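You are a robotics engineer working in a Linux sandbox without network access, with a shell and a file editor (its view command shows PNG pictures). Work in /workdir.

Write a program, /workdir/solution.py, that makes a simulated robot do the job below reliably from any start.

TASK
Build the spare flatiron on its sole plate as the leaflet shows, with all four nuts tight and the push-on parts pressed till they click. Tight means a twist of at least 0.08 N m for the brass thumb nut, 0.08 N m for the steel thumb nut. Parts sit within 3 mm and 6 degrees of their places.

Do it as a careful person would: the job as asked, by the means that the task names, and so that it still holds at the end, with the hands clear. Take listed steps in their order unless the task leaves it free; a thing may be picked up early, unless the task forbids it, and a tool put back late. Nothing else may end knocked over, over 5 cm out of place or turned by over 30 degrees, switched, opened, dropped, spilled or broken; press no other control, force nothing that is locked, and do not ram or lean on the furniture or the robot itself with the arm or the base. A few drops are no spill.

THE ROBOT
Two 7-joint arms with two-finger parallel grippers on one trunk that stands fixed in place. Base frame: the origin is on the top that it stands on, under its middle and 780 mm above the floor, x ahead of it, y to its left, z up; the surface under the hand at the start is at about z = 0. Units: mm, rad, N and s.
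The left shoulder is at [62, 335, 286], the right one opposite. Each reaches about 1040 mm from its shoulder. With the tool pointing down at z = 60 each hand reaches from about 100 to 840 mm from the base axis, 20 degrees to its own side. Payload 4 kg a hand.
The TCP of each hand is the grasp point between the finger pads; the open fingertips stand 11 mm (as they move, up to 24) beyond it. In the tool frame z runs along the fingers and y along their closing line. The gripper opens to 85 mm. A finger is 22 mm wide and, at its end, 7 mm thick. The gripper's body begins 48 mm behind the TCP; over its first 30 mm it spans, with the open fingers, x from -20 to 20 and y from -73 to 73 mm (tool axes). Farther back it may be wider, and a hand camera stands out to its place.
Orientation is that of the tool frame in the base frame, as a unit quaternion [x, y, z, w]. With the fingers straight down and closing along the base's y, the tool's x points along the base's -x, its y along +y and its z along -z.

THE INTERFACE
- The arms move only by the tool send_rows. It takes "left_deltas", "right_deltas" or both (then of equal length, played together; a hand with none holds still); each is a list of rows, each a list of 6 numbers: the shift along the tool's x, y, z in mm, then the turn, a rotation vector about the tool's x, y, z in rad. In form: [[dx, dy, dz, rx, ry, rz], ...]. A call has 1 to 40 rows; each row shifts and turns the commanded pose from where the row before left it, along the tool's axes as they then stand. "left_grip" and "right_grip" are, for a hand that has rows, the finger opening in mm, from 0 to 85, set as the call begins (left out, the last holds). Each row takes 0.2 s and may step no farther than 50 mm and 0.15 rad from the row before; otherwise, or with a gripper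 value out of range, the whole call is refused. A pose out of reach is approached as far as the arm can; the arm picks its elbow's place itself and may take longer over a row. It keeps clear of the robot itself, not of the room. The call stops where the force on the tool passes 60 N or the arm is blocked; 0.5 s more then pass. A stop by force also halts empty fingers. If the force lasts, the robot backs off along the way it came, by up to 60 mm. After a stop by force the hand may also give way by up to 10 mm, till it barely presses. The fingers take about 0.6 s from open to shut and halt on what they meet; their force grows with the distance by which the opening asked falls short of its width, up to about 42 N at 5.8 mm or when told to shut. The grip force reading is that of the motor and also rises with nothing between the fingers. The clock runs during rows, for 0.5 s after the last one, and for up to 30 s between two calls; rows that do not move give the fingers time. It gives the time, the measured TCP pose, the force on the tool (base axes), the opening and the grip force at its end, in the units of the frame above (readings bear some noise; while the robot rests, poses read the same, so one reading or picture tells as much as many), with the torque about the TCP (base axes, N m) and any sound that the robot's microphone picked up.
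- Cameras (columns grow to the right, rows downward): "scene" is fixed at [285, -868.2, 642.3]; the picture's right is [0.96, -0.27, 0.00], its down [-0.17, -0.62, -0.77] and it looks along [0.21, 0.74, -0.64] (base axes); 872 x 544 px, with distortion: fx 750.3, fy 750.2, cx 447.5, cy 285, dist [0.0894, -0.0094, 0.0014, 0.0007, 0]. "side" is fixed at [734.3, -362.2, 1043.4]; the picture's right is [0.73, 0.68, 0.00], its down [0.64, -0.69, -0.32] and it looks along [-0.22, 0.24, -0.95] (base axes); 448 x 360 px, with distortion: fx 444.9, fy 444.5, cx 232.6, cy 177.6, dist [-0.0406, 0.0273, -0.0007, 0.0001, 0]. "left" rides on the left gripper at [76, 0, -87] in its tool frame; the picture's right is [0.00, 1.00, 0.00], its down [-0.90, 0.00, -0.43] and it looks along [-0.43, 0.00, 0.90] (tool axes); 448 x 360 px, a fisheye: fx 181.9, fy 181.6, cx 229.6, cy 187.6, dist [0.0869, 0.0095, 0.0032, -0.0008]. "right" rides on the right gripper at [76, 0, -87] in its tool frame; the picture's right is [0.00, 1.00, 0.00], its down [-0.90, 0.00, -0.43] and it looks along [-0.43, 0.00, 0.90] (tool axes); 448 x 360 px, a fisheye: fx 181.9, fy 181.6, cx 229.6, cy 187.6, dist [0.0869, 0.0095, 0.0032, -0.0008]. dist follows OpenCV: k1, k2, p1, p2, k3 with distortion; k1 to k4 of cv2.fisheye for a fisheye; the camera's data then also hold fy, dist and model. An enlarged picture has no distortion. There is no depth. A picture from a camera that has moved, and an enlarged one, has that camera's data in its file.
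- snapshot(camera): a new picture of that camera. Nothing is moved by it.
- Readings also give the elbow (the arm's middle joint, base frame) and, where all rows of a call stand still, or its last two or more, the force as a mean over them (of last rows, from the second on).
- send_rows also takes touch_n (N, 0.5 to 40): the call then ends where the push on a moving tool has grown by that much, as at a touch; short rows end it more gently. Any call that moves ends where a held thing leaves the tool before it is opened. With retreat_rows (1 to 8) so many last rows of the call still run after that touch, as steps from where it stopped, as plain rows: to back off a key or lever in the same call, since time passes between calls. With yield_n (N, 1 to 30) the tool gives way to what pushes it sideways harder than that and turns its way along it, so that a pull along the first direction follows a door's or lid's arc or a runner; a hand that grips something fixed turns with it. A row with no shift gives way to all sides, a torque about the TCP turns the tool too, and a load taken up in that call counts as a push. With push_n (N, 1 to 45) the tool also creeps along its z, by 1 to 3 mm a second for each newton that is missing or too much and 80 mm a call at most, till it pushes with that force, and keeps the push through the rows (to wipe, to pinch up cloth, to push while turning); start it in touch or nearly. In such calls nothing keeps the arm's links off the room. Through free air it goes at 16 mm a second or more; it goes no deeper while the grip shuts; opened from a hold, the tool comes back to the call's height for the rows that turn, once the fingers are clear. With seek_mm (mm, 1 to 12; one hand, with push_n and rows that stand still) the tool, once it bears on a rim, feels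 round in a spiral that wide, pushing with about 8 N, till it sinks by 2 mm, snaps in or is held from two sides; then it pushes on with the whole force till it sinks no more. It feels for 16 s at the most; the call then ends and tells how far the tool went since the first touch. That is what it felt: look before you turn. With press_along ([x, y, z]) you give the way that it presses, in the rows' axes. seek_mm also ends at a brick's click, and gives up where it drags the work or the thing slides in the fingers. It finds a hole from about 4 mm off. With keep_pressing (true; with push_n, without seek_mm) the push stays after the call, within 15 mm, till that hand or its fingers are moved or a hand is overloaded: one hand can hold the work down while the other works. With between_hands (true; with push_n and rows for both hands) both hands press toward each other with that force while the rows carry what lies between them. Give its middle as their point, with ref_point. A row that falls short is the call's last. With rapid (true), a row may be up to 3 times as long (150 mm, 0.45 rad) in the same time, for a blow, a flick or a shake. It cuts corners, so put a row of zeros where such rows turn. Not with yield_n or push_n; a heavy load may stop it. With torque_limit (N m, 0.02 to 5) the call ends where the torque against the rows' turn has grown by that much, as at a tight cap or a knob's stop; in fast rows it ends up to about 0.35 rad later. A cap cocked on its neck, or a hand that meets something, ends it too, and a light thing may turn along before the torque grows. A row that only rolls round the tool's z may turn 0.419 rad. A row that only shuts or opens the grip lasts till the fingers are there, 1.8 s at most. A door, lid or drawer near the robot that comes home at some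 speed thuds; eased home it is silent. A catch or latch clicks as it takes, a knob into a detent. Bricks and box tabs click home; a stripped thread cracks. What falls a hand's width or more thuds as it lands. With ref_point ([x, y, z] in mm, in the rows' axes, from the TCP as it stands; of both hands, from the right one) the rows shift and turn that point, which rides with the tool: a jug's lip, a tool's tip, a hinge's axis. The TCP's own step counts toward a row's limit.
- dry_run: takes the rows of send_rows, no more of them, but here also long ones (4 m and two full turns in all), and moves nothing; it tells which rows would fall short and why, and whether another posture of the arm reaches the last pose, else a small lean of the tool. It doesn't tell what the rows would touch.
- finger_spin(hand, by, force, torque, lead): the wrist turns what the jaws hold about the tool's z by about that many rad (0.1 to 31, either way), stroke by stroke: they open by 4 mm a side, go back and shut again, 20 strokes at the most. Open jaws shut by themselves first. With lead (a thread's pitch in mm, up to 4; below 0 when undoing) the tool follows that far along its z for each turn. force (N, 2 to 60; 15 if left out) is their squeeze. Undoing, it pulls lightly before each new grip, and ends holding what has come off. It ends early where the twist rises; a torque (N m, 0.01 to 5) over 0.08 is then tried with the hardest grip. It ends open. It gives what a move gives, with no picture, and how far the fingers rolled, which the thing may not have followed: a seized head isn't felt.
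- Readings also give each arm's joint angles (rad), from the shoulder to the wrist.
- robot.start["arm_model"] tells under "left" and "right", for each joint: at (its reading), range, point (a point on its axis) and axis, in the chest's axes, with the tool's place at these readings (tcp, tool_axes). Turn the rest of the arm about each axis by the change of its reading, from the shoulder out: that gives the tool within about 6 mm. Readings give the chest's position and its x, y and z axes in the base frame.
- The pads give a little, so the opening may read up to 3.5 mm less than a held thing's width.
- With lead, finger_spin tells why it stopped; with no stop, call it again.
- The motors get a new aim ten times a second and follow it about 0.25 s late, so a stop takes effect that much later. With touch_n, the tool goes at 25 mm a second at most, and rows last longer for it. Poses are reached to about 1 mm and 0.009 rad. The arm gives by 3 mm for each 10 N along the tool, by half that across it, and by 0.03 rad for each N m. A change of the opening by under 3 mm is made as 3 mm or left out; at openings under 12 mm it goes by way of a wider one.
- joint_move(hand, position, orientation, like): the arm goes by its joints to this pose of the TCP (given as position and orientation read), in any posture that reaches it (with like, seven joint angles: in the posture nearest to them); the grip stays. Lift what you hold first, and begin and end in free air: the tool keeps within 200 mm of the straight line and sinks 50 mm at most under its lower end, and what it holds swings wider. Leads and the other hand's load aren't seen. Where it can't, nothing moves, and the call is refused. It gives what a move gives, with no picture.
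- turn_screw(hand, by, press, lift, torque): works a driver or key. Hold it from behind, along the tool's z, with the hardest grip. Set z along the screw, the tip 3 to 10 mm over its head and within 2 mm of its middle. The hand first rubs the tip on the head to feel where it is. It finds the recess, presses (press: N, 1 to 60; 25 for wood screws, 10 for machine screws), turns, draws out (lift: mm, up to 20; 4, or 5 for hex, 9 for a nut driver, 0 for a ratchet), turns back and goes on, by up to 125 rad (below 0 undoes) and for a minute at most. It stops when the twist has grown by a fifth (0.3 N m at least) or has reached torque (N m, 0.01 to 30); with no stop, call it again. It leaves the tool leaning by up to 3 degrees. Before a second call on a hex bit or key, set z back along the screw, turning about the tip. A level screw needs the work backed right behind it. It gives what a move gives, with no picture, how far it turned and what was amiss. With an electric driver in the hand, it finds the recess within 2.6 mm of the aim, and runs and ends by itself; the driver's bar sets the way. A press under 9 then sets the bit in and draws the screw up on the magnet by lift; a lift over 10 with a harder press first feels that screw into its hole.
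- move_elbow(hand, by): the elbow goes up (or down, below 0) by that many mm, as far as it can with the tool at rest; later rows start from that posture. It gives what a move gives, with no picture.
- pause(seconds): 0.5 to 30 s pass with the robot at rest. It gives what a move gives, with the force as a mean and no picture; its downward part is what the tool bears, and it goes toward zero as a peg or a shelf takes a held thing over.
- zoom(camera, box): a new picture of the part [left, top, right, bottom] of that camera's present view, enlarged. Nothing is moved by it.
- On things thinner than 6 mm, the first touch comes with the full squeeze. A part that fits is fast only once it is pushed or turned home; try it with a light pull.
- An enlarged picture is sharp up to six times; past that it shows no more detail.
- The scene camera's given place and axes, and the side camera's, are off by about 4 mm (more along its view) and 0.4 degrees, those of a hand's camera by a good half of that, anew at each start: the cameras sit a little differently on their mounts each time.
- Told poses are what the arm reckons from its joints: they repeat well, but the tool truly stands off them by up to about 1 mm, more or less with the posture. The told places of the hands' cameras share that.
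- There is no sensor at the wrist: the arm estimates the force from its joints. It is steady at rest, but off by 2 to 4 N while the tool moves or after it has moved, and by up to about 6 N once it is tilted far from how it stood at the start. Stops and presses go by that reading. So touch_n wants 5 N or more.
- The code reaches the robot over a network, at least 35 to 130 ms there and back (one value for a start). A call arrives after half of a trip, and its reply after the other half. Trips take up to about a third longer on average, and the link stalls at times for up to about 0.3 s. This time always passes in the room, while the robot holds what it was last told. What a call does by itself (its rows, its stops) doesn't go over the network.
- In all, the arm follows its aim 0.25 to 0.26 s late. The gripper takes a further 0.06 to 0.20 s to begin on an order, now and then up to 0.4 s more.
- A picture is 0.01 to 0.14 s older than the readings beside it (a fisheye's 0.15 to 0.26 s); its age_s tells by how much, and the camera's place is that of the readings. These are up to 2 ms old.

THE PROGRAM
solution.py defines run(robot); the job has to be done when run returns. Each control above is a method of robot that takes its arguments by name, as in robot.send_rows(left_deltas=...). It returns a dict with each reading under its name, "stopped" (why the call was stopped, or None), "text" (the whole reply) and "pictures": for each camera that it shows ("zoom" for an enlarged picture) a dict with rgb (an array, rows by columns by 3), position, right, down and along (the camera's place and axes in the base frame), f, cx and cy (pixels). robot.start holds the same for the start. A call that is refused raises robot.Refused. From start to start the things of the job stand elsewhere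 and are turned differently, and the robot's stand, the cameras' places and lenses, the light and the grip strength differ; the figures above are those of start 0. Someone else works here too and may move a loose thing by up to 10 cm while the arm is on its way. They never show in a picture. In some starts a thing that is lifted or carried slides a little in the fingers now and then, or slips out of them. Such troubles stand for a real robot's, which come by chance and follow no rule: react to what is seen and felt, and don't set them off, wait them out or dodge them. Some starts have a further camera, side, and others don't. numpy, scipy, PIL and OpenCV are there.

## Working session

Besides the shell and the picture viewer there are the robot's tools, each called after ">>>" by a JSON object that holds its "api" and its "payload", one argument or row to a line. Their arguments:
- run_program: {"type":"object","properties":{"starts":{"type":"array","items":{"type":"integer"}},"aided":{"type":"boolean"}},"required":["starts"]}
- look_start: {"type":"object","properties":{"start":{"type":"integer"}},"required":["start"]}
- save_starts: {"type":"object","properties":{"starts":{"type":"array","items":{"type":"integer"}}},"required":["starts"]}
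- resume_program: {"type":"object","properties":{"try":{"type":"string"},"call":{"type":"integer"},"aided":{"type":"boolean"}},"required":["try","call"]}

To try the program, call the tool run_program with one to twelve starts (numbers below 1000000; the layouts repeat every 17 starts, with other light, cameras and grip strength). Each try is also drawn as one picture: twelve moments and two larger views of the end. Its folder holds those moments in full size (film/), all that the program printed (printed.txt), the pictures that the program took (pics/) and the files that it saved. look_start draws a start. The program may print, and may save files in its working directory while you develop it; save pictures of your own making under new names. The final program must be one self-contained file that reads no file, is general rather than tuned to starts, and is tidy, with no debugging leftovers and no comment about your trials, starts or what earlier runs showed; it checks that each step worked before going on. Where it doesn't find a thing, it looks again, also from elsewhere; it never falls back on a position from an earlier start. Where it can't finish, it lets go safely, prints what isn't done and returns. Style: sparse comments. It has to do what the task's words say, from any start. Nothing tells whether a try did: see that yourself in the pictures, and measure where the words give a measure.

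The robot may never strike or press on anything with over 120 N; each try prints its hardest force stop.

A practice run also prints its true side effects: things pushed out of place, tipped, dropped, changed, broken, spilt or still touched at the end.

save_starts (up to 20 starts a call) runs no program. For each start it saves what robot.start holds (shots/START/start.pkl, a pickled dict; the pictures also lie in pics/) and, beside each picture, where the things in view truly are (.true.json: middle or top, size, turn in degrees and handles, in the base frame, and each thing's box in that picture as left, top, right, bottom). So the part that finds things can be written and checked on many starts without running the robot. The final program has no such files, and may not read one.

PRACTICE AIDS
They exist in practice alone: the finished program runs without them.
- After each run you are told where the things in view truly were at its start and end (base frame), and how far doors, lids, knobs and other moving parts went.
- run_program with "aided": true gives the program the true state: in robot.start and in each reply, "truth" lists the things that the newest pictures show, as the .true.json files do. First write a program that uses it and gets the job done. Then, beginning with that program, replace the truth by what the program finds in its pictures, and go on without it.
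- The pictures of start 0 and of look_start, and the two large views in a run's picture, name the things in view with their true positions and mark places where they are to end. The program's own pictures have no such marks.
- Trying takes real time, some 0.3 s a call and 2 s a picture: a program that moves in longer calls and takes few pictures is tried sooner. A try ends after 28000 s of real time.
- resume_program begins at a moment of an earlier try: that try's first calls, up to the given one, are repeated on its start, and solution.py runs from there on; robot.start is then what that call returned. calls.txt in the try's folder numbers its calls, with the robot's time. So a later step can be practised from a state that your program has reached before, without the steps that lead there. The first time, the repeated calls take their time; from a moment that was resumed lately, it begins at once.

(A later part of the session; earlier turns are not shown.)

```bash
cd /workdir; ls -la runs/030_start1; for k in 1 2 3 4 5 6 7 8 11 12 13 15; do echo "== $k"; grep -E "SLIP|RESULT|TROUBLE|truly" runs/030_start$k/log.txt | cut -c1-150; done
```

```text
total 43028
drwxr-xr-x   2 agent agent     4096 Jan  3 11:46 .
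drwxr-xr-x 117 agent agent     4096 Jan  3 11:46 ..
-rw-r--r--   1 agent agent    15653 Jan  1  1970 calls.txt
-rw-r--r--   1 agent agent  1748622 Jan  1  1970 film.png
-rw-r--r--   1 agent agent    10896 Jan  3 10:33 log.txt
-rw-r--r--   1 agent agent     1914 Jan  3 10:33 printed.txt
-rw-r--r--   1 agent agent   141008 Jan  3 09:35 solution.py
-rw-r--r--   1 agent agent  1019733 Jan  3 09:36 state_0018_element.pkl
-rw-r--r--   1 agent agent  1035711 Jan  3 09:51 state_0174_plate.pkl
-rw-r--r--   1 agent agent  1032964 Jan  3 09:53 state_0233_left_brass_nut.pkl
-rw-r--r--   1 agent agent  1033537 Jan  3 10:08 state_0408_right_brass_nut.pkl
-rw-r--r--   1 agent agent   144101 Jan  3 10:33 trace.txt
-rw-r--r--   1 agent agent 37848715 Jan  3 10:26 views.pkl
== 1
[136 246s] SLIP element descent [-0.63 -0.05 41.43]
[139 252s] TROUBLE element the part left the fingers
[163 284s]    truly beige heating element [-0.2  -0.71  2.3 ] 0 45.0
[174 299s] RESULT element ok 285
[201 326s] SLIP plate descent [ 0.16 -0.08 38.47]
[204 332s] TROUBLE plate the part left the fingers
[225 358s]    truly black pressure plate [-0.99 -0.96  8.21] 0 45.0
[233 364s] RESULT plate ok 65
[243 375s] TROUBLE left brass nut there is no way to grasp it
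[263 430s]    truly brass thumb nut [-117.4  -215.04  -10.79] 0 30.0
[263 430s]    truly brass thumb nut [ -24.12 -203.3   -10.79] 0 26.0
[272 443s] TROUBLE left brass nut there is no way to grasp it
[289 488s]    truly brass thumb nut [-117.4  -215.04  -10.79] 0 30.0
[289 488s]    truly brass thumb nut [ -24.12 -203.3   -10.79] 0 26.0
[319 552s] SLIP left brass nut descent [-0.13  0.1   6.86]
[408 747s] RESULT left brass nut ok 383
[417 758s] TROUBLE right brass nut there is no way to grasp it
[440 817s]    truly brass thumb nut [-116.52 -214.14  -11.29] 0 30.0
[440 817s]    truly brass thumb nut [-3.61 -7.86 37.71] 0 -30.0
[440 817s]    truly brass thumb nut [-30.84  72.62  37.72] 0 -30.0
[440 817s]    truly brass thumb nut [-29.89  18.18  15.71] 0 141.0
[440 817s]    truly brass thumb nut [ -23.94 -203.12  -11.3 ] 0 26.0
[449 831s] TROUBLE right brass nut there is no way to grasp it
[472 891s]    truly brass thumb nut [-116.52 -214.14  -11.29] 0 30.0
[472 891s]    truly brass thumb nut [-3.61 -7.86 37.71] 0 -30.0
[472 891s]    truly brass thumb nut [-30.84  72.62  37.72] 0 -30.0
[472 891s]    truly brass thumb nut [-29.89  18.18  15.71] 0 141.0
[472 891s]    truly brass thumb nut [ -23.94 -203.12  -11.3 ] 0 26.0
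[481 906s] TROUBLE right brass nut there is no way to grasp it
[495 947s]    truly brass thumb nut [-116.52 -214.14  -11.29] 0 30.0
[495 947s]    truly brass thumb nut [-3.61 -7.86 37.71] 0 -30.0
[495 947s]    truly brass thumb nut [-30.84  72.62  37.72] 0 -30.0
[495 947s]    truly brass thumb nut [-29.89  18.18  15.71] 0 141.0
[495 947s]    truly brass thumb nut [ -23.94 -203.12  -11.3 ] 0 26.0
[701 1404s] SLIP right brass nut descent [ 0.07 -0.14  7.45]
[758 1548s] RESULT right brass nut FAILED Late() 
== 2
[138 232s] SLIP element hover [-0.16  0.12 67.31]
[142 236s] TROUBLE element the part slid in the fingers
[166 269s]    truly beige heating element [-0.57 -0.6   2.27] 0 45.0
[174 278s] RESULT element ok 265
[197 300s] SLIP plate hover [ 0.03  0.59 63.16]
[202 305s] TROUBLE plate the part left the fingers
[220 328s]    truly black pressure plate [ 1.21 -0.67 46.26] 9 45.0
[724 1080s] RESULT plate FAILED Late() 
== 3
[214 341s] SLIP left brass nut sight [-38.66 -38.54  22.15]
[219 348s] TROUBLE left brass nut the part left the fingers
[240 375s]    truly brass thumb nut [-351.09 -138.86   -1.83] 0 -119.0
[240 375s]    truly brass thumb nut [-301.66  -73.75   40.17] 0 -43.0
[240 375s]    truly brass thumb nut [-231.01  -21.35   54.16] 0 41.0
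[240 375s]    truly brass thumb nut [-141.22  -10.65   69.16] 0 126.0
[240 375s]    truly brass thumb nut [-69.08 -20.47  38.16] 0 -173.0
[240 375s]    truly brass thumb nut [-89.59 -21.2    7.16] 90 138.0
[240 375s]    truly brass thumb nut [-90.25 -68.58  -1.84] 0 73.0
[371 650s] RESULT left brass nut ok 375
[646 1308s] SLIP right brass nut sight [38.35 -1.   22.52]
[652 1315s] TROUBLE right brass nut the part left the fingers
[673 1344s]    truly brass thumb nut [-351.84 -140.08   -1.74] 0 -119.0
[673 1344s]    truly brass thumb nut [-302.41  -74.97   40.25] 0 -43.0
[673 1344s]    truly brass thumb nut [-231.76  -22.57   54.25] 0 41.0
[673 1344s]    truly brass thumb nut [-141.96  -11.87   69.24] 0 126.0
[673 1344s]    truly brass thumb nut [-90.99 -69.8   -1.76] 0 73.0
[673 1344s]    truly brass thumb nut [-69.12 -20.98  38.24] 0 103.0
[673 1344s]    truly brass thumb nut [ 6.5  17.99 38.24] 0 103.0
[673 1344s]    truly brass thumb nut [-91.04 -21.71   7.24] 90 137.0
[673 1344s]    truly brass thumb nut [ 15.06 -56.96  63.24] 71 91.0
[673 1344s]    truly brass thumb nut [119.03 -85.84  15.24] 29 65.0
[673 1344s]    truly brass thumb nut [116.91 -87.96  -1.76] 0 67.0
[673 1344s]    truly brass thumb nut [ 62.43 -53.37  41.24] 1 120.0
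[673 1344s]    truly brass thumb nut [  7.95 -20.19  39.24] 1 172.0
[673 1344s]    truly brass thumb nut [ 24.2  -10.99  19.24] 90 137.0
[673 1344s]    truly brass thumb nut [-30.28  17.95  16.24] 0 -93.0
[732 1451s] RESULT right brass nut FAILED Late() 
[766 1492s] SLIP spacer sight [-36.84 -36.5   26.1 ]
[771 1497s] TROUBLE spacer the part left the fingers
[792 1523s]    truly white ceramic spacer [-36.58 -36.51   4.24] 0 -170.0
[849 1647s] RESULT spacer ok 181
[874 1706s] SLIP thermostat sight [-39.69  40.29  18.73]
[879 1712s] TROUBLE thermostat the part left the fingers
[900 1738s]    truly blue thermostat [-31.72  39.55   8.78] 0 45.0
[963 1843s] RESULT thermostat ok 196
== 4
[124 227s] SLIP element sight [65.08 64.63 91.32]
[130 233s] TROUBLE element the part left the fingers
[151 262s]    truly beige heating element [61.87 63.62 -1.23] 7 45.0
[180 304s] TROUBLE element the fingers did not close on the part
[200 330s]    truly beige heating element [64.69 62.21 -1.23] 6 46.0
[218 357s] TROUBLE element the fingers did not close on the part
[238 396s]    truly beige heating element [68.23 57.26 -1.23] 7 47.0
[283 443s] RESULT element ok 429
[302 463s] SLIP plate between [64.51 11.84 96.92]
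[304 466s] TROUBLE plate the part left the fingers
[325 492s]    truly black pressure plate [65.99 70.34 -2.71] 180 23.0
[368 534s] RESULT plate ok 91
[390 579s] TROUBLE left brass nut the hand fell short
[417 613s]    truly brass thumb nut [-125.75  -27.05   -1.88] 0 -97.0
[417 613s]    truly brass thumb nut [-68.51  17.76  39.12] 0 -23.0
[417 613s]    truly brass thumb nut [-37.84   2.02  57.12] 1 -23.0
[417 613s]    truly brass thumb nut [-39.25   1.99  99.12] 0 -23.0
[417 613s]    truly brass thumb nut [-118.73 -107.55   11.12] 0 -67.0
[417 613s]    truly brass thumb nut [-118.73 -107.55   -1.88] 0 -67.0
[417 613s]    truly brass thumb nut [ -19.22 -178.71   -1.88] 0 -122.0
[443 654s] TROUBLE left brass nut the hand fell short
[471 690s]    truly brass thumb nut [-125.75  -27.05   -1.88] 0 -97.0
[471 690s]    truly brass thumb nut [-106.43  -40.16   61.12] 0 -15.0
[471 690s]    truly brass thumb nut [-69.23  18.46  38.12] 0 37.0
[471 690s]    truly brass thumb nut [-37.14   2.74  56.12] 1 37.0
[471 690s]    truly brass thumb nut [-38.56   2.71  98.12] 0 37.0
[471 690s]    truly brass thumb nut [-119.42 -108.27   12.12] 0 -7.0
[471 690s]    truly brass thumb nut [-119.42 -108.27   -1.88] 0 -7.0
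[471 690s]    truly brass thumb nut [ -19.22 -178.71   -1.88] 0 -122.0
[496 732s] TROUBLE left brass nut the hand fell short
[526 771s]    truly brass thumb nut [-125.75  -27.05   -1.88] 0 -97.0
[526 771s]    truly brass thumb nut [-106.43  -40.16   61.12] 0 -15.0
[526 771s]    truly brass thumb nut [-69.23  18.46  41.12] 0 67.0
[526 771s]    truly brass thumb nut [-37.14   2.74  59.12] 1 67.0
[526 771s]    truly brass thumb nut [-38.56   2.71 101.12] 0 67.0
[526 771s]    truly brass thumb nut [-118.73 -107.55   20.12] 0 23.0
[526 771s]    truly brass thumb nut [-118.03 -106.84   12.12] 1 23.0
[526 771s]    truly brass thumb nut [-118.03 -106.84   -1.88] 0 23.0
[526 771s]    truly brass thumb nut [ -19.22 -178.71   -1.88] 0 -122.0
[553 836s] SLIP left brass nut between [  7.41 -23.21  22.96]
[555 839s] TROUBLE left brass nut the part left the fingers
[573 861s]    truly brass thumb nut [-125.75  -27.05   -1.88] 0 -97.0
[573 861s]    truly brass thumb nut [-106.43  -40.16   61.12] 0 -15.0
[573 861s]    truly brass thumb nut [-69.23  18.46  41.12] 0 67.0
[573 861s]    truly brass thumb nut [-37.14   2.74  59.12] 1 67.0
[573 861s]    truly brass thumb nut [-38.56   2.71 101.12] 0 67.0
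[573 861s]    truly brass thumb nut [-118.73 -107.55   20.12] 0 23.0
[573 861s]    truly brass thumb nut [-118.03 -106.84   12.12] 1 23.0
[573 861s]    truly brass thumb nut [ -19.22 -178.71   -1.88] 0 -126.0
[573 861s]    truly brass thumb nut [-20.61 -96.7   40.12] 0 -51.0
[573 861s]    truly brass thumb nut [  7.79 -19.84  39.12] 0 24.0
[573 861s]    truly brass thumb nut [-22.88  -4.09  39.12] 0 23.0
[573 861s]    truly brass thumb nut [-118.03 -106.84   -1.88] 0 23.0
[573 861s]    truly brass thumb nut [-22.88  -4.09  16.12] 0 17.0
[735 1202s] RESULT left brass nut ok 668
[763 1251s] SLIP right brass nut between [ -7.83 -15.56  22.2 ]
[765 1254s] TROUBLE right brass nut the part left the fingers
[789 1285s]    truly brass thumb nut [-126.43  -27.08   -1.43] 0 -97.0
[789 1285s]    truly brass thumb nut [-107.12  -40.19   61.57] 0 -15.0
[789 1285s]    truly brass thumb nut [-37.83   2.7   59.57] 1 67.0
[789 1285s]    truly brass thumb nut [-39.24   2.68 101.57] 0 67.0
[789 1285s]    truly brass thumb nut [-119.41 -107.59   20.57] 0 23.0
[789 1285s]    truly brass thumb nut [-118.72 -106.87   12.57] 1 23.0
[789 1285s]    truly brass thumb nut [ -19.91 -178.75   -1.43] 0 -126.0
[789 1285s]    truly brass thumb nut [-21.29 -96.73  40.57] 0 -51.0
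[789 1285s]    truly brass thumb nut [-23.57  -4.13  39.57] 0 23.0
[789 1285s]    truly brass thumb nut [-23.57  -4.13  16.57] 1 24.0
[789 1285s]    truly brass thumb nut [-98.2  -23.78  70.57] 6 -47.0
[789 1285s]    truly brass thumb nut [-160.73  -48.17   12.57] 1 -111.0
[789 1285s]    truly brass thumb nut [-160.73  -48.17   -1.43] 0 -111.0
[789 1285s]    truly brass thumb nut [-133.48  -28.62   48.57] 0 -34.0
[789 1285s]    truly brass thumb nut [-96.45  -1.82  74.57] 0 66.0
[789 1285s]    truly brass thumb nut [-69.92  18.43  38.57] 0 143.0
[789 1285s]    truly brass thumb nut [  7.83 -20.57  39.57] 0 143.0
[789 1285s]    truly brass thumb nut [-29.61  18.4   30.57] 0 143.0
[789 1285s]    truly brass thumb nut [-117.3  -106.84   -1.43] 0 23.0
[789 1285s]    truly brass thumb nut [-69.99 -19.06  39.57] 0 7.0
[789 1285s]    truly brass thumb nut [-37.9  -34.78  38.57] 0 7.0
[789 1285s]    truly brass thumb nut [-38.02 -69.43  -1.43] 0 26.0
[789 1285s]    truly brass thumb nut [-31.02  18.38  16.57] 0 -51.0
[907 1542s] RESULT right brass nut ok 340
[942 1626s] SLIP spacer between [16.69  0.53 25.59]
[944 1629s] TROUBLE spacer the part left the fingers
[968 1664s]    truly white ceramic spacer [16.07  0.6  15.48] 0 72.0
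[1021 1760s] RESULT spacer ok 218
[1051 1826s] SLIP thermostat between [-24.3   -8.43  18.45]
[1053 1829s] TROUBLE thermostat the part left the fingers
[1074 1855s]    truly blue thermostat [-17.42 -11.46  31.64] 14 43.0
[1113 1928s] RESULT thermostat ok 168
== 5
[308 483s] SLIP spindle descent [-0.16 -0.38  4.91]
[356 538s] RESULT spindle ok 113
[416 632s] TROUBLE block the part slid in the fingers
[446 671s]    truly brown terminal block [-113.6  -140.65    3.37] 0 -180.0
[477 713s] SLIP block descent [ 0.06 -0.13  7.38]
[491 725s] TROUBLE block the part slid in the fingers
[518 760s]    truly brown terminal block [-114.16 -140.9     2.97] 0 -89.0
[703 1115s] RESULT block ok 578
[741 1188s] SLIP fuse descent [0.54 0.29 5.84]
[756 1203s] RESULT fuse ok 88
[794 1244s] SLIP cover descent [-0.66  0.52 41.15]
[797 1250s] TROUBLE cover the part left the fingers
[993 1588s]    truly shiny iron cover [ 1.96  0.53 20.77] 0 45.0
[1007 1599s] RESULT cover ok 396
[1039 1634s] SLIP deck descent [ 0.32  0.25 13.37]
[1042 1638s] TROUBLE deck the part left the fingers
[1063 1663s]    truly red iron deck [-8.88  0.57 45.45] 0 45.0
[1071 1669s] RESULT deck ok 70
[1107 1720s] SLIP front steel nut descent [ 0.25 -0.57  6.86]
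[1200 1926s] RESULT front steel nut ok 257
== 6
[369 612s] SLIP spindle hover [-0.    0.09 14.92]
[372 614s] TROUBLE spindle the part slid in the fingers
[396 646s]    truly yellow spindle [ 4.14  0.21 47.45] 11 -22.0
[440 724s] RESULT spindle ok 228
[472 780s] SLIP block hover [ 0.01  0.31 17.34]
[475 784s] TROUBLE block the part slid in the fingers
[496 813s]    truly brown terminal block [-79.23   0.68   9.92] 0 -135.0
[511 865s] RESULT block ok 141
[568 951s] SLIP fuse hover [ 0.48 -0.03 13.93]
[571 954s] TROUBLE fuse the part slid in the fingers
[601 1012s]    truly green thermal fuse [-118.86 -125.35   -0.15] 0 -21.0
[645 1075s] RESULT fuse ok 210
[679 1112s] SLIP cover hover [ 0.7  -0.57 67.04]
[683 1116s] TROUBLE cover the part slid in the fingers
[823 1293s]    truly shiny iron cover [ 2.79 -0.65 20.37] 0 45.0
[837 1304s] RESULT cover ok 230
[865 1337s] SLIP deck hover [-0.02  0.27 28.1 ]
[869 1340s] TROUBLE deck the part slid in the fingers
[890 1366s]    truly red iron deck [-8.52 -0.46 45.8 ] 0 45.0
[898 1372s] RESULT deck ok 68
[926 1408s] SLIP front steel nut hover [-0.35  0.16 19.27]
[929 1412s] TROUBLE front steel nut the part slid in the fingers
[950 1438s]    truly steel thumb nut [-129.15  -50.16   -0.89] 0 151.0
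[950 1438s]    truly steel thumb nut [ 18.6 -36.4  77.1] 0 136.0
[950 1438s]    truly steel thumb nut [57.32 40.76 78.1 ] 0 136.0
[950 1438s]    truly steel thumb nut [56.7   0.45 74.1 ] 0 136.0
[950 1438s]    truly steel thumb nut [-26.55 -83.17  -0.9 ] 0 -94.0
[950 1438s]    truly steel thumb nut [56.    1.16 60.1 ] 0 137.0
[979 1484s] TROUBLE front steel nut its pins are not where they were
[1006 1519s]    truly steel thumb nut [-129.15  -50.16   -0.89] 0 151.0
[1006 1519s]    truly steel thumb nut [56.7   0.45 74.1 ] 0 136.0
[1006 1519s]    truly steel thumb nut [-26.55 -83.17  -0.9 ] 0 -94.0
[1006 1519s]    truly steel thumb nut [ 17.19 -39.23  78.1 ] 0 -49.0
[1006 1519s]    truly steel thumb nut [55.91 39.34 78.1 ] 0 -49.0
[1006 1519s]    truly steel thumb nut [ 55.91  39.34 138.1 ] 0 -49.0
[1006 1519s]    truly steel thumb nut [118.76  75.54  13.1 ] 0 -4.0
[1006 1519s]    truly steel thumb nut [120.18  75.54  -0.9 ] 0 -4.0
[1006 1519s]    truly steel thumb nut [56.    1.16 60.1 ] 0 137.0
[1103 1743s] RESULT front steel nut ok 371
== 7
[291 483s] SLIP spindle sight [-48.37 -40.46  18.98]
[296 488s] TROUBLE spindle the part left the fingers
[320 518s]    truly yellow spindle [-53.2  -66.72   0.97] 107 77.0
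[369 609s] RESULT spindle ok 202
[428 712s] SLIP block sight [-0.14 55.41 22.99]
[433 717s] TROUBLE block the part left the fingers
[454 746s]    truly brown terminal block [-78.34  64.69   5.9 ] 10 44.0
[490 814s] RESULT block ok 204
[550 902s] SLIP fuse sight [ -9.15 -34.64  18.27]
[555 907s] TROUBLE fuse the part left the fingers
[576 935s]    truly green thermal fuse [-86.26 -34.88   6.89] 0 89.0
[619 1003s] RESULT fuse ok 189
[645 1032s] SLIP cover sight [83.63 83.96 71.55]
[651 1039s] TROUBLE cover the part left the fingers
[669 1063s]    truly shiny iron cover [ 73.53 105.01  13.35] 0 53.0
[855 1286s] RESULT cover ok 283
[875 1311s] SLIP deck sight [ 65.23 -65.76  51.54]
[881 1316s] TROUBLE deck the part left the fingers
[899 1339s]    truly red iron deck [ 58.5  -76.46   4.99] 5 55.0
[1009 1489s] RESULT deck ok 203
[1065 1566s] SLIP front steel nut sight [-34.46  19.02  24.04]
[1070 1571s] TROUBLE front steel nut the part left the fingers
[1094 1601s]    truly steel thumb nut [-126.69 -202.6    -8.07] 90 -134.0
[1094 1601s]    truly steel thumb nut [ -42.62 -132.5    39.94] 71 -87.0
[1094 1601s]    truly steel thumb nut [  61.29 -103.39   15.94] 28 -65.0
[1094 1601s]    truly steel thumb nut [  57.76 -106.93   -1.06] 0 -67.0
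[1094 1601s]    truly steel thumb nut [ 78.89 -39.02  75.95] 0 -142.0
[1094 1601s]    truly steel thumb nut [21.55 19.6  78.94] 0 128.0
[1094 1601s]    truly steel thumb nut [-128.97  -64.72   -1.07] 0 -84.0
[1094 1601s]    truly steel thumb nut [21.55 19.6  54.94] 0 126.0
[1221 1868s] RESULT front steel nut ok 379
== 8
[342 557s] SLIP spindle between [-18.48  17.07  18.97]
[344 560s] TROUBLE spindle the part left the fingers
[368 593s]    truly yellow spindle [-18.04  15.94  26.26] 0 -160.0
[414 674s] RESULT spindle ok 197
[442 722s] SLIP block between [-33.28  22.33  22.07]
[444 725s] TROUBLE block the part left the fingers
[468 760s]    truly brown terminal block [-127.92   22.36    1.04] 90 -43.0
[544 877s] RESULT block ok 203
[583 955s] SLIP fuse between [15.75  1.55 17.91]
[585 958s] TROUBLE fuse the part left the fingers
[607 991s]    truly green thermal fuse [-139.81   -9.49   -0.85] 90 -64.0
[682 1085s] RESULT fuse ok 208
[712 1117s] SLIP cover between [83.56 17.02 71.8 ]
[714 1121s] TROUBLE cover the part left the fingers
[738 1154s]    truly shiny iron cover [84.4  22.67 32.08] 32 55.0
[1221 1885s] RESULT cover FAILED Late() 
== 11
[629 1026s] SLIP rear steel nut descent [-0.11  0.32  7.19]
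[731 1260s] RESULT rear steel nut ok 272
[793 1365s] SLIP knob descent [-0.13 -0.27  5.01]
[807 1379s] TROUBLE knob the part slid in the fingers
[834 1413s]    truly black temperature knob [  21.75 -119.7    -1.59] 0 -171.0
[897 1496s] RESULT knob ok 236
[997 1626s] SLIP handle descent [-0.11  0.45  8.07]
[1032 1666s] RESULT handle ok 170
[1071 1726s] SLIP bulb descent [ 0.52 -0.32  4.47]
[1085 1740s] TROUBLE bulb the part slid in the fingers
[1115 1782s]    truly small pilot bulb [  18.61 -107.45   -1.42] 88 -175.0
[1130 1808s] TROUBLE bulb the part is not where it was
[1153 1838s]    truly small pilot bulb [118.1  -85.95  -1.43] 88 -96.0
[1250 1982s] RESULT bulb ok 316
[1316 2066s] SLIP sleeve descent [-0.11 -0.53  8.37]
[1347 2105s] RESULT sleeve ok 122
[1385 2171s] SLIP cap descent [-0.39  0.38 13.21]
[1403 2194s] RESULT cap ok 89
== 12
[582 925s] SLIP rear steel nut hover [ 0.75 -0.69 18.84]
[585 928s] TROUBLE rear steel nut the part slid in the fingers
[609 961s]    truly steel thumb nut [-138.99   11.26   -0.46] 0 -23.0
[609 961s]    truly steel thumb nut [ 41.77 -54.53  77.54] 0 112.0
[609 961s]    truly steel thumb nut [90.85 18.1  77.55] 0 112.0
[609 961s]    truly steel thumb nut [-254.68  -97.88   -0.48] 0 -172.0
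[609 961s]    truly steel thumb nut [-70.66 -53.37  78.54] 0 -172.0
[609 961s]    truly steel thumb nut [-22.28  19.97  79.55] 0 -172.0
[609 961s]    truly steel thumb nut [-55.6   -0.4   74.54] 0 -171.0
[609 961s]    truly steel thumb nut [56.83 -1.56 55.55] 0 -82.0
[609 961s]    truly steel thumb nut [-56.3    0.31  60.54] 0 -174.0
[724 1240s] RESULT rear steel nut ok 385
[751 1280s] SLIP knob hover [-0.1   0.51 15.16]
[755 1284s] TROUBLE knob the part left the fingers
[779 1317s]    truly black temperature knob [-0.27  0.88 60.18] 0 76.0
[810 1367s] RESULT knob ok 127
[905 1492s] SLIP handle hover [-0.42  0.08 20.05]
[909 1495s] TROUBLE handle the part slid in the fingers
[936 1558s]    truly red iron handle [-0.38  0.26 89.07] 0 45.0
[961 1583s] RESULT handle ok 217
[988 1619s] SLIP bulb hover [-0.19 -0.13 14.2 ]
[991 1622s] TROUBLE bulb the part slid in the fingers
[1012 1649s]    truly small pilot bulb [ 53.21  -0.39 127.76] 0 -42.0
[1042 1701s] RESULT bulb ok 118
[1104 1782s] SLIP sleeve hover [-0.39 -0.07 19.26]
[1107 1785s] TROUBLE sleeve the part slid in the fingers
[1187 1899s] RESULT sleeve ok 198
[1225 1965s] SLIP cap hover [-0.1   0.05 27.66]
[1228 1968s] TROUBLE cap the part slid in the fingers
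[1274 2035s] RESULT cap ok 136
== 13
[602 928s] SLIP rear steel nut sight [ 27.26 -28.17  22.39]
[607 933s] TROUBLE rear steel nut the part left the fingers
[628 962s]    truly steel thumb nut [-137.68  -76.22   -1.26] 1 -50.0
[628 962s]    truly steel thumb nut [-32.93 -98.4   51.73] 1 -95.0
[628 962s]    truly steel thumb nut [ 82.72 -25.77  76.73] 1 -155.0
[628 962s]    truly steel thumb nut [55.49 56.14 77.73] 1 -155.0
[628 962s]    truly steel thumb nut [55.03  0.28 67.73] 0 -155.0
[628 962s]    truly steel thumb nut [-342.15 -212.88   -8.26] 90 -133.0
[628 962s]    truly steel thumb nut [-200.    -53.87   40.74] 75 69.0
[628 962s]    truly steel thumb nut [   0.32 -103.2    15.73] 27 95.0
[628 962s]    truly steel thumb nut [  -0.36 -109.57   -1.27] 0 98.0
[628 962s]    truly steel thumb nut [-14.66 -71.45  59.73] 0 16.0
[628 962s]    truly steel thumb nut [-29.   -27.67  76.74] 0 -82.0
[628 962s]    truly steel thumb nut [55.74 -0.43 54.73] 0 7.0
[628 962s]    truly steel thumb nut [-31.12 -26.97  54.74] 0 -70.0
[771 1255s] RESULT rear steel nut ok 419
[791 1286s] SLIP knob sight [36.54 37.06 18.68]
[797 1294s] TROUBLE knob the part left the fingers
[818 1322s]    truly black temperature knob [-40.83 110.98  -1.49] 180 -4.0
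[1057 1726s] RESULT knob ok 472
[1253 2003s] SLIP bulb sight [ 25.23 -25.03  18.32]
[1258 2008s] TROUBLE bulb the part left the fingers
[1282 2040s]    truly small pilot bulb [137.55  29.64  -1.32] 88 138.0
[1342 2120s] RESULT bulb ok 237
[1397 2197s] SLIP sleeve sight [ 24.01 -57.92  23.4 ]
[1402 2202s] TROUBLE sleeve the part left the fingers
[1468 2298s] RESULT sleeve ok 179
[1496 2342s] SLIP cap sight [-0.73  0.33 31.69]
[1502 2348s] TROUBLE cap the part left the fingers
[1569 2455s] RESULT cap ok 157
== 15
[708 1180s] SLIP rear steel nut between [13.36 20.3  22.94]
[710 1183s] TROUBLE rear steel nut the part left the fingers
[734 1215s]    truly steel thumb nut [-311.19 -189.07   -0.68] 0 33.0
[734 1215s]    truly steel thumb nut [17.49  8.43 76.33] 0 122.0
[734 1215s]    truly steel thumb nut [103.04  26.16  76.33] 0 122.0
[734 1215s]    truly steel thumb nut [ -36.11 -209.4    -7.67] 90 -144.0
[734 1215s]    truly steel thumb nut [ 35.22 -75.71  62.33] 79 -71.0
[734 1215s]    truly steel thumb nut [159.62  17.7   15.33] 28 -35.0
[734 1215s]    truly steel thumb nut [157.5   12.75  -0.67] 0 -38.0
[734 1215s]    truly steel thumb nut [89.58 67.87 55.33] 0 -90.0
[734 1215s]    truly steel thumb nut [-7.97 26.79 77.33] 0 -158.0
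[734 1215s]    truly steel thumb nut [-42.62  20.41  78.33] 0 -158.0
[734 1215s]    truly steel thumb nut [-42.62  20.41  55.33] 0 -168.0
[734 1215s]    truly steel thumb nut [56.39 -0.74 55.33] 0 -73.0
[867 1498s] RESULT rear steel nut ok 420
[890 1530s] SLIP knob between [ 2.92 -9.33 18.95]
[892 1533s] TROUBLE knob the part left the fingers
[916 1566s]    truly black temperature knob [22.2  -6.63 57.1 ] 7 -56.0
[959 1629s] RESULT knob ok 131
[1014 1705s] SLIP handle between [-45.1   -9.25  24.  ]
[1016 1708s] TROUBLE handle the part left the fingers
[1037 1735s]    truly red iron handle [-44.87  97.17   5.53] 91 32.0
[1266 2074s] RESULT handle ok 445
[1322 2159s] SLIP bulb between [-32.79 -12.47  18.47]
[1324 2162s] TROUBLE bulb the part left the fingers
[1346 2191s]    truly small pilot bulb [ 128.8  -183.56   -0.81] 88 -180.0
[1601 2695s] RESULT bulb ok 620
[1634 2743s] SLIP sleeve between [-20.29 -15.43  23.04]
[1636 2746s] TROUBLE sleeve the part left the fingers
[1725 2863s] RESULT sleeve ok 169
[1782 2955s] SLIP cap between [ 0.02 -8.59 32.6 ]
[1784 2958s] TROUBLE cap the part left the fingers
[1875 3084s] RESULT cap ok 221
```

```bash
cd /workdir; grep -v "truly\|nut truth" runs/030_start1/log.txt | cut -c1-260
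```

```text
[0 0s] schedule {'element': 'descent', 'plate': 'descent', 'left brass nut': 'descent', 'right brass nut': 'descent', 'spacer': 'descent', 'thermostat': 'descent'}
[0 0s] board 0.73 [500. -48.   9.] 45.0
[9 6s] calibration right [-0.33 -0.28 -4.02] 0.93
[18 13s] calibration left [-1.87 -0.59  0.22] 0.9
[18 13s] ===== element real 0 cpu 4
[104 179s] survey [502.83 -49.07   8.6 ] 45.03 0.78 0.79 [1.07 1.05 1.05]
[104 179s] review 16  heating_element:86/t0 deck:85/t0 pressure_plate:84/t0 handle:78/t91 cover:72/t0 knob:78/t180 thermostat:74/t0 brass_nut:77/t0 cord_sleeve:75/t95 lamp_cap:77/t90 brass_nut:80/t0 terminal_block:71/t0 steel_nut:74/t0 spacer:74/t180 steel_nut
[104 179s]    views #0 review
[117 224s] measure heating element [-0.17  0.3   0.29] [ 0.   -0.   -0.14] [np.float64(0.9)] 0.0
[117 224s]    views #1 pick heating element
[117 224s] plan True left w 56 tool [ 0.  0. -1.] tips 1.0 merit 5.31 lean 0.0 goal [-0.71 -0.71 -0.    0.    0.   -1.  ]
[122 229s] grip 56.0 37.2 [-1.3 -0.5  0.7] [ 0.08  0.39 -0.36]
[122 229s] sight [array([-64.,  64., -20.]), array([-64., -64., -45.])] [0.97 1.  ] 44.15 18
[130 239s] pins [-0.43 -0.02  0.1 ] [-0.   -0.   -0.02] 0.87 4
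[130 239s]    views #2 pins heating element
[134 242s]   held [ 0.31 -0.06 -0.03] [-0.04 -0.1   0.43] 0.88 56.0
[134 242s]   held [ 0.32 -0.06 -0.04] [-0.04 -0.09  0.43] 0.88 56.0
[134 242s]    views #3 held heating element
[136 246s] SLIP element descent [-0.63 -0.05 41.43]
[139 252s] touch [ 0.17 -0.22  6.92] [-1.   1.   1.8]
[139 252s] TROUBLE element the part left the fingers
[154 271s] realign sole plate [0.79, 0.69] 0.44 0.0
[154 271s]    views #4 realign
[163 284s] review 2  heating_element:57/t0 | leads cpu 122
[163 284s]    views #5 review
[174 299s] inspect [ 0.24 -0.72  0.06] [ 0.56  0.1  -0.22] 0.89
[174 299s]    views #6 inspect heating element
[174 299s] RESULT element ok 285
[174 299s] ===== plate real 0 cpu 123
[182 304s] measure pressure plate [-0.1   0.31  0.39] [-0.    0.   -0.05] [np.float64(0.92)] 0.0
[182 304s]    views #7 pick pressure plate
[182 304s] plan True left w 56 tool [-0. -0. -1.] tips 1.0 merit 6.28 lean 0.0 goal [-0.71 -0.71 -0.    0.    0.   -1.  ]
[187 310s] grip 56.0 37.1 [-0.9 -0.2  2.9] [-0.3  -0.15  0.07]
[187 310s] sight [array([-64.,  64., -20.]), array([-64., -64., -45.])] [0.97 1.  ] 44.28 18
[195 320s] pins [-0.61 -0.26  0.09] [-0.    0.   -0.27] 0.81 4
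[195 320s]    views #8 pins pressure plate
[199 323s]   held [-0.11 -0.05  0.28] [ 0.11 -0.    0.08] 0.88 56.0
[199 323s]   held [-0.13 -0.05  0.32] [ 0.11 -0.03  0.08] 0.88 56.0
[199 323s]    views #9 held pressure plate
[201 326s] SLIP plate descent [ 0.16 -0.08 38.47]
[204 332s] touch [ 0.31 -0.03 10.11] [0.5 0.1 1.7]
[204 332s] TROUBLE plate the part left the fingers
[216 346s] realign heating element [0.38, 0.28] 0.5 0.01
[216 346s]    views #10 realign
[225 358s] review 2  pressure_plate:76/t3 | leads cpu 129
[225 358s]    views #11 review
[233 364s] inspect [-0.04 -1.19  0.14] [-0.35 -0.38  0.15] 0.86
[233 364s]    views #12 inspect pressure plate
[233 364s] RESULT plate ok 65
[233 364s] ===== left brass nut real 0 cpu 130
[243 375s] close 2  brass_nut:79/t0 steel_nut:57/t94!FAR220 | leads steel:65 spacer:62 bulb:60 block:47 spindle:48 cpu 162
[243 375s]    views #13 close
[243 375s]   end brass nut 0.94 0.0
[243 375s]   end brass nut 0.89 0.03
[243 375s] TROUBLE left brass nut there is no way to grasp it
[254 419s] realign pressure plate [0.79, 0.69] 1.47 0.0
[254 419s]    views #14 realign
[263 430s] review 2  brass_nut:72/t0 brass_nut:66/t0 brass_nut:63/t0!FAR61 | leads cpu 170
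[263 430s]    views #15 review
[272 443s] close 2  brass_nut:58/t0!FAR60 | leads bulb:55 spacer:48 cpu 194
[272 443s]    views #16 close
[272 443s]   end brass nut 0.89 0.01
[272 443s]   end brass nut 0.95 0.02
[272 443s] TROUBLE left brass nut there is no way to grasp it
[283 481s] realign pressure plate [0.84, 0.74] 1.21 0.01
[283 481s]    views #17 realign
[289 488s] review 2  brass_nut:69/t10!FAR3 brass_nut:59/t1!FAR60 | leads cpu 202
[289 488s]    views #18 review
[295 499s] close 2  brass_nut:75/t0 | leads steel:66 spacer:64 bulb:60 cap:56 block:48 spindle:48 cpu 226
[295 499s]    views #19 close
[295 499s]   end brass nut 0.95 0.0
[295 499s]   end brass nut 0.89 0.01
[303 535s] measure brass nut [-0.42 -0.08  0.32] [-0. -0. -0.] [np.float64(0.86)] 0.0
[303 535s]    views #20 pick brass nut
[303 535s] plan True right w 16 tool [ 0. -0. -1.] tips 1.0 merit 5.16 lean 0.0 goal [-0. -1. -0.  0.  0. -1.]
[308 541s] grip 15.4 38.1 [-1.5 -0.9 -0.8] [ 0.17 -0.08 -0.37]
[308 541s] sight [array([ -0., -38.,   0.]), array([-38.,  38.,  -0.])] [1. 1.] 32.79 18
[314 548s] pins [ 0.   -0.26  0.5 ] [0. 0. 0.] 0.84 2
[314 548s]    views #21 pins brass nut
[317 550s]   held [ 0.07  0.02 -0.1 ] [0.01 0.13 0.  ] 0.87 15.4
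[317 550s]   held [ 0.56  0.02 -0.76] [0.01 0.64 0.  ] 0.88 15.4
[317 550s]    views #22 held brass nut
[319 552s] SLIP left brass nut descent [-0.13  0.1   6.86]
[322 556s] touch [-0.17 -0.02  6.86] [-0.3 -1.1  0.3]
[324 559s] strokes right -222.86 1.99
[333 576s] inspect [ 0.13 -0.01  5.18] [-0.  0. -0.] 0.75
[333 576s]    views #23 inspect brass nut
[385 710s] inspect [ 0.74  0.17 -0.  ] [-0.   -0.   -0.07] 0.77
[385 710s]    views #24 inspect brass nut
[385 710s] nut -0.0 False
[408 747s] inspect [0.97 0.26 0.03] [ 0.   -0.    0.04] 0.76
[408 747s]    views #25 inspect brass nut
[408 747s] nut 0.03 True
[408 747s] RESULT left brass nut ok 383
[408 747s] ===== right brass nut real 0 cpu 230
[417 758s] close 2  brass_nut:77/t0 | leads steel:65 spacer:66 bulb:58 cpu 259
[417 758s]    views #26 close
[417 758s]   end brass nut 0.91 0.0
[417 758s]   end brass nut 0.95 0.0
[417 758s] TROUBLE right brass nut there is no way to grasp it
[428 801s] realign pressure plate [0.86, 0.73] 1.48 0.01
[428 801s]    views #27 realign
[440 817s] review 2  brass_nut:77/t0 brass_nut:64/t0!FAR60 | leads cpu 266
[440 817s]    views #28 review
[449 831s] close 2  brass_nut:82/t0 | leads steel:68 spacer:65 bulb:56 cpu 296
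[449 831s]    views #29 close
[449 831s]   end brass nut 0.95 0.04
[449 831s]   end brass nut 0.89 0.0
[449 831s] TROUBLE right brass nut there is no way to grasp it
[463 880s] realign pressure plate [0.85, 0.67] 1.78 0.01
[463 880s]    views #30 realign
[472 891s] review 2  brass_nut:84/t0 brass_nut:65/t0!FAR61 | leads cpu 304
[472 891s]    views #31 review
[481 906s] close 2  brass_nut:56/t0!FAR60 | leads sleeve:48 cpu 328
[481 906s]    views #32 close
[481 906s]   end brass nut 0.95 0.04
[481 906s]   end brass nut 0.89 0.01
[481 906s] TROUBLE right brass nut there is no way to grasp it
[489 941s] realign pressure plate [0.89, 0.76] 1.75 0.01
[489 941s]    views #33 realign
[495 947s] review 2  brass_nut:81/t1 brass_nut:65/t0!FAR61 | leads cpu 336
[495 947s]    views #34 review
[504 961s] close 2  | leads brass:55 bulb:48 cpu 357
[504 961s]    views #35 close
[513 992s] review 2  brass_nut:82/t0 brass_nut:66/t0!FAR60 | leads cpu 361
[513 992s]    views #36 review
[519 1002s] close 2  spacer:80/t180 | leads brass:59 bulb:61 cpu 371
[519 1002s]    views #37 close
[528 1032s] close 2  steel_nut:79/t0 | leads brass:56 bulb:58 cpu 381
[528 1032s]    views #38 close
[528 1032s]   end steel nut 0.95 0.0
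[528 1032s]   end steel nut 0.9 0.0
[537 1057s] close 2  thermostat:83/t0 | leads brass:52 fuse:53 block:47 spindle:49 bulb:48 cpu 404
[537 1057s]    views #39 close
[665 1300s] survey [502.85 -49.18   8.77] 45.02 0.71 0.49 [1.   0.98 0.98]
[665 1300s] review 30  deck:82/t0 handle:79/t91 cover:75/t0 knob:80/t0 brass_nut:82/t0 terminal_block:77/t0 lamp_cap:77/t90 thermostat:73/t0 spacer:78/t180 fuse:75/t0 steel_nut:73/t0 steel_nut:72/t0 spindle:72/t90 cord_sleeve:68/t95 brass_nut:65/t180!FAR60 | l
[665 1300s]    views #40 review
[674 1340s] close 2  brass_nut:74/t0 | leads spacer:68 steel:63 bulb:62 sleeve:47 bulb:49 cpu 570
[674 1340s]    views #41 close
[674 1340s]   end brass nut 0.95 0.01
[674 1340s]   end brass nut 0.89 0.02
[685 1389s] measure brass nut [ 0.13 -0.21  0.27] [ 0. -0.  0.] [np.float64(0.87)] 0.0
[685 1389s]    views #42 pick brass nut
[685 1389s] plan True right w 16 tool [ 0. -0. -1.] tips 1.0 merit 4.76 lean 0.0 goal [-0.7   0.71 -0.    0.    0.   -1.  ]
[690 1394s] grip 15.4 37.5 [-1.4  0.1 -1.7] [0.63 0.02 0.51]
[690 1394s] sight [array([ -0., -38.,  -0.]), array([-38.,  38.,  -0.])] [1. 1.] 33.5 18
[696 1400s] pins [ 0.63 -0.21 -0.26] [-0. -0. -0.] 0.73 2
[696 1400s]    views #43 pins brass nut
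[699 1402s]   held [ 0.05  0.02 -0.06] [-0.01  0.1   0.  ] 0.86 15.4
[699 1402s]   held [ 0.73  0.02 -1.02] [ 0.01 -5.61  0.  ] 0.72 15.4
[699 1402s]    views #44 held brass nut
[701 1404s] SLIP right brass nut descent [ 0.07 -0.14  7.45]
[704 1409s] touch [ 0.04 -0.1   7.36] [-1.9 -0.5 -0.6]
[706 1411s] strokes right -291.43 2.09
[715 1421s] inspect [0.08 0.17 5.83] [-0.   -0.    0.02] 0.76
[715 1421s]    views #45 inspect brass nut
[758 1548s] RESULT right brass nut FAILED Late() 
[759 1552s]    reply send_rows {'right_deltas': '3 rows'} | stopped in row 3 (right hand): the held thing left the tool; the commanded pose is now the | 
```

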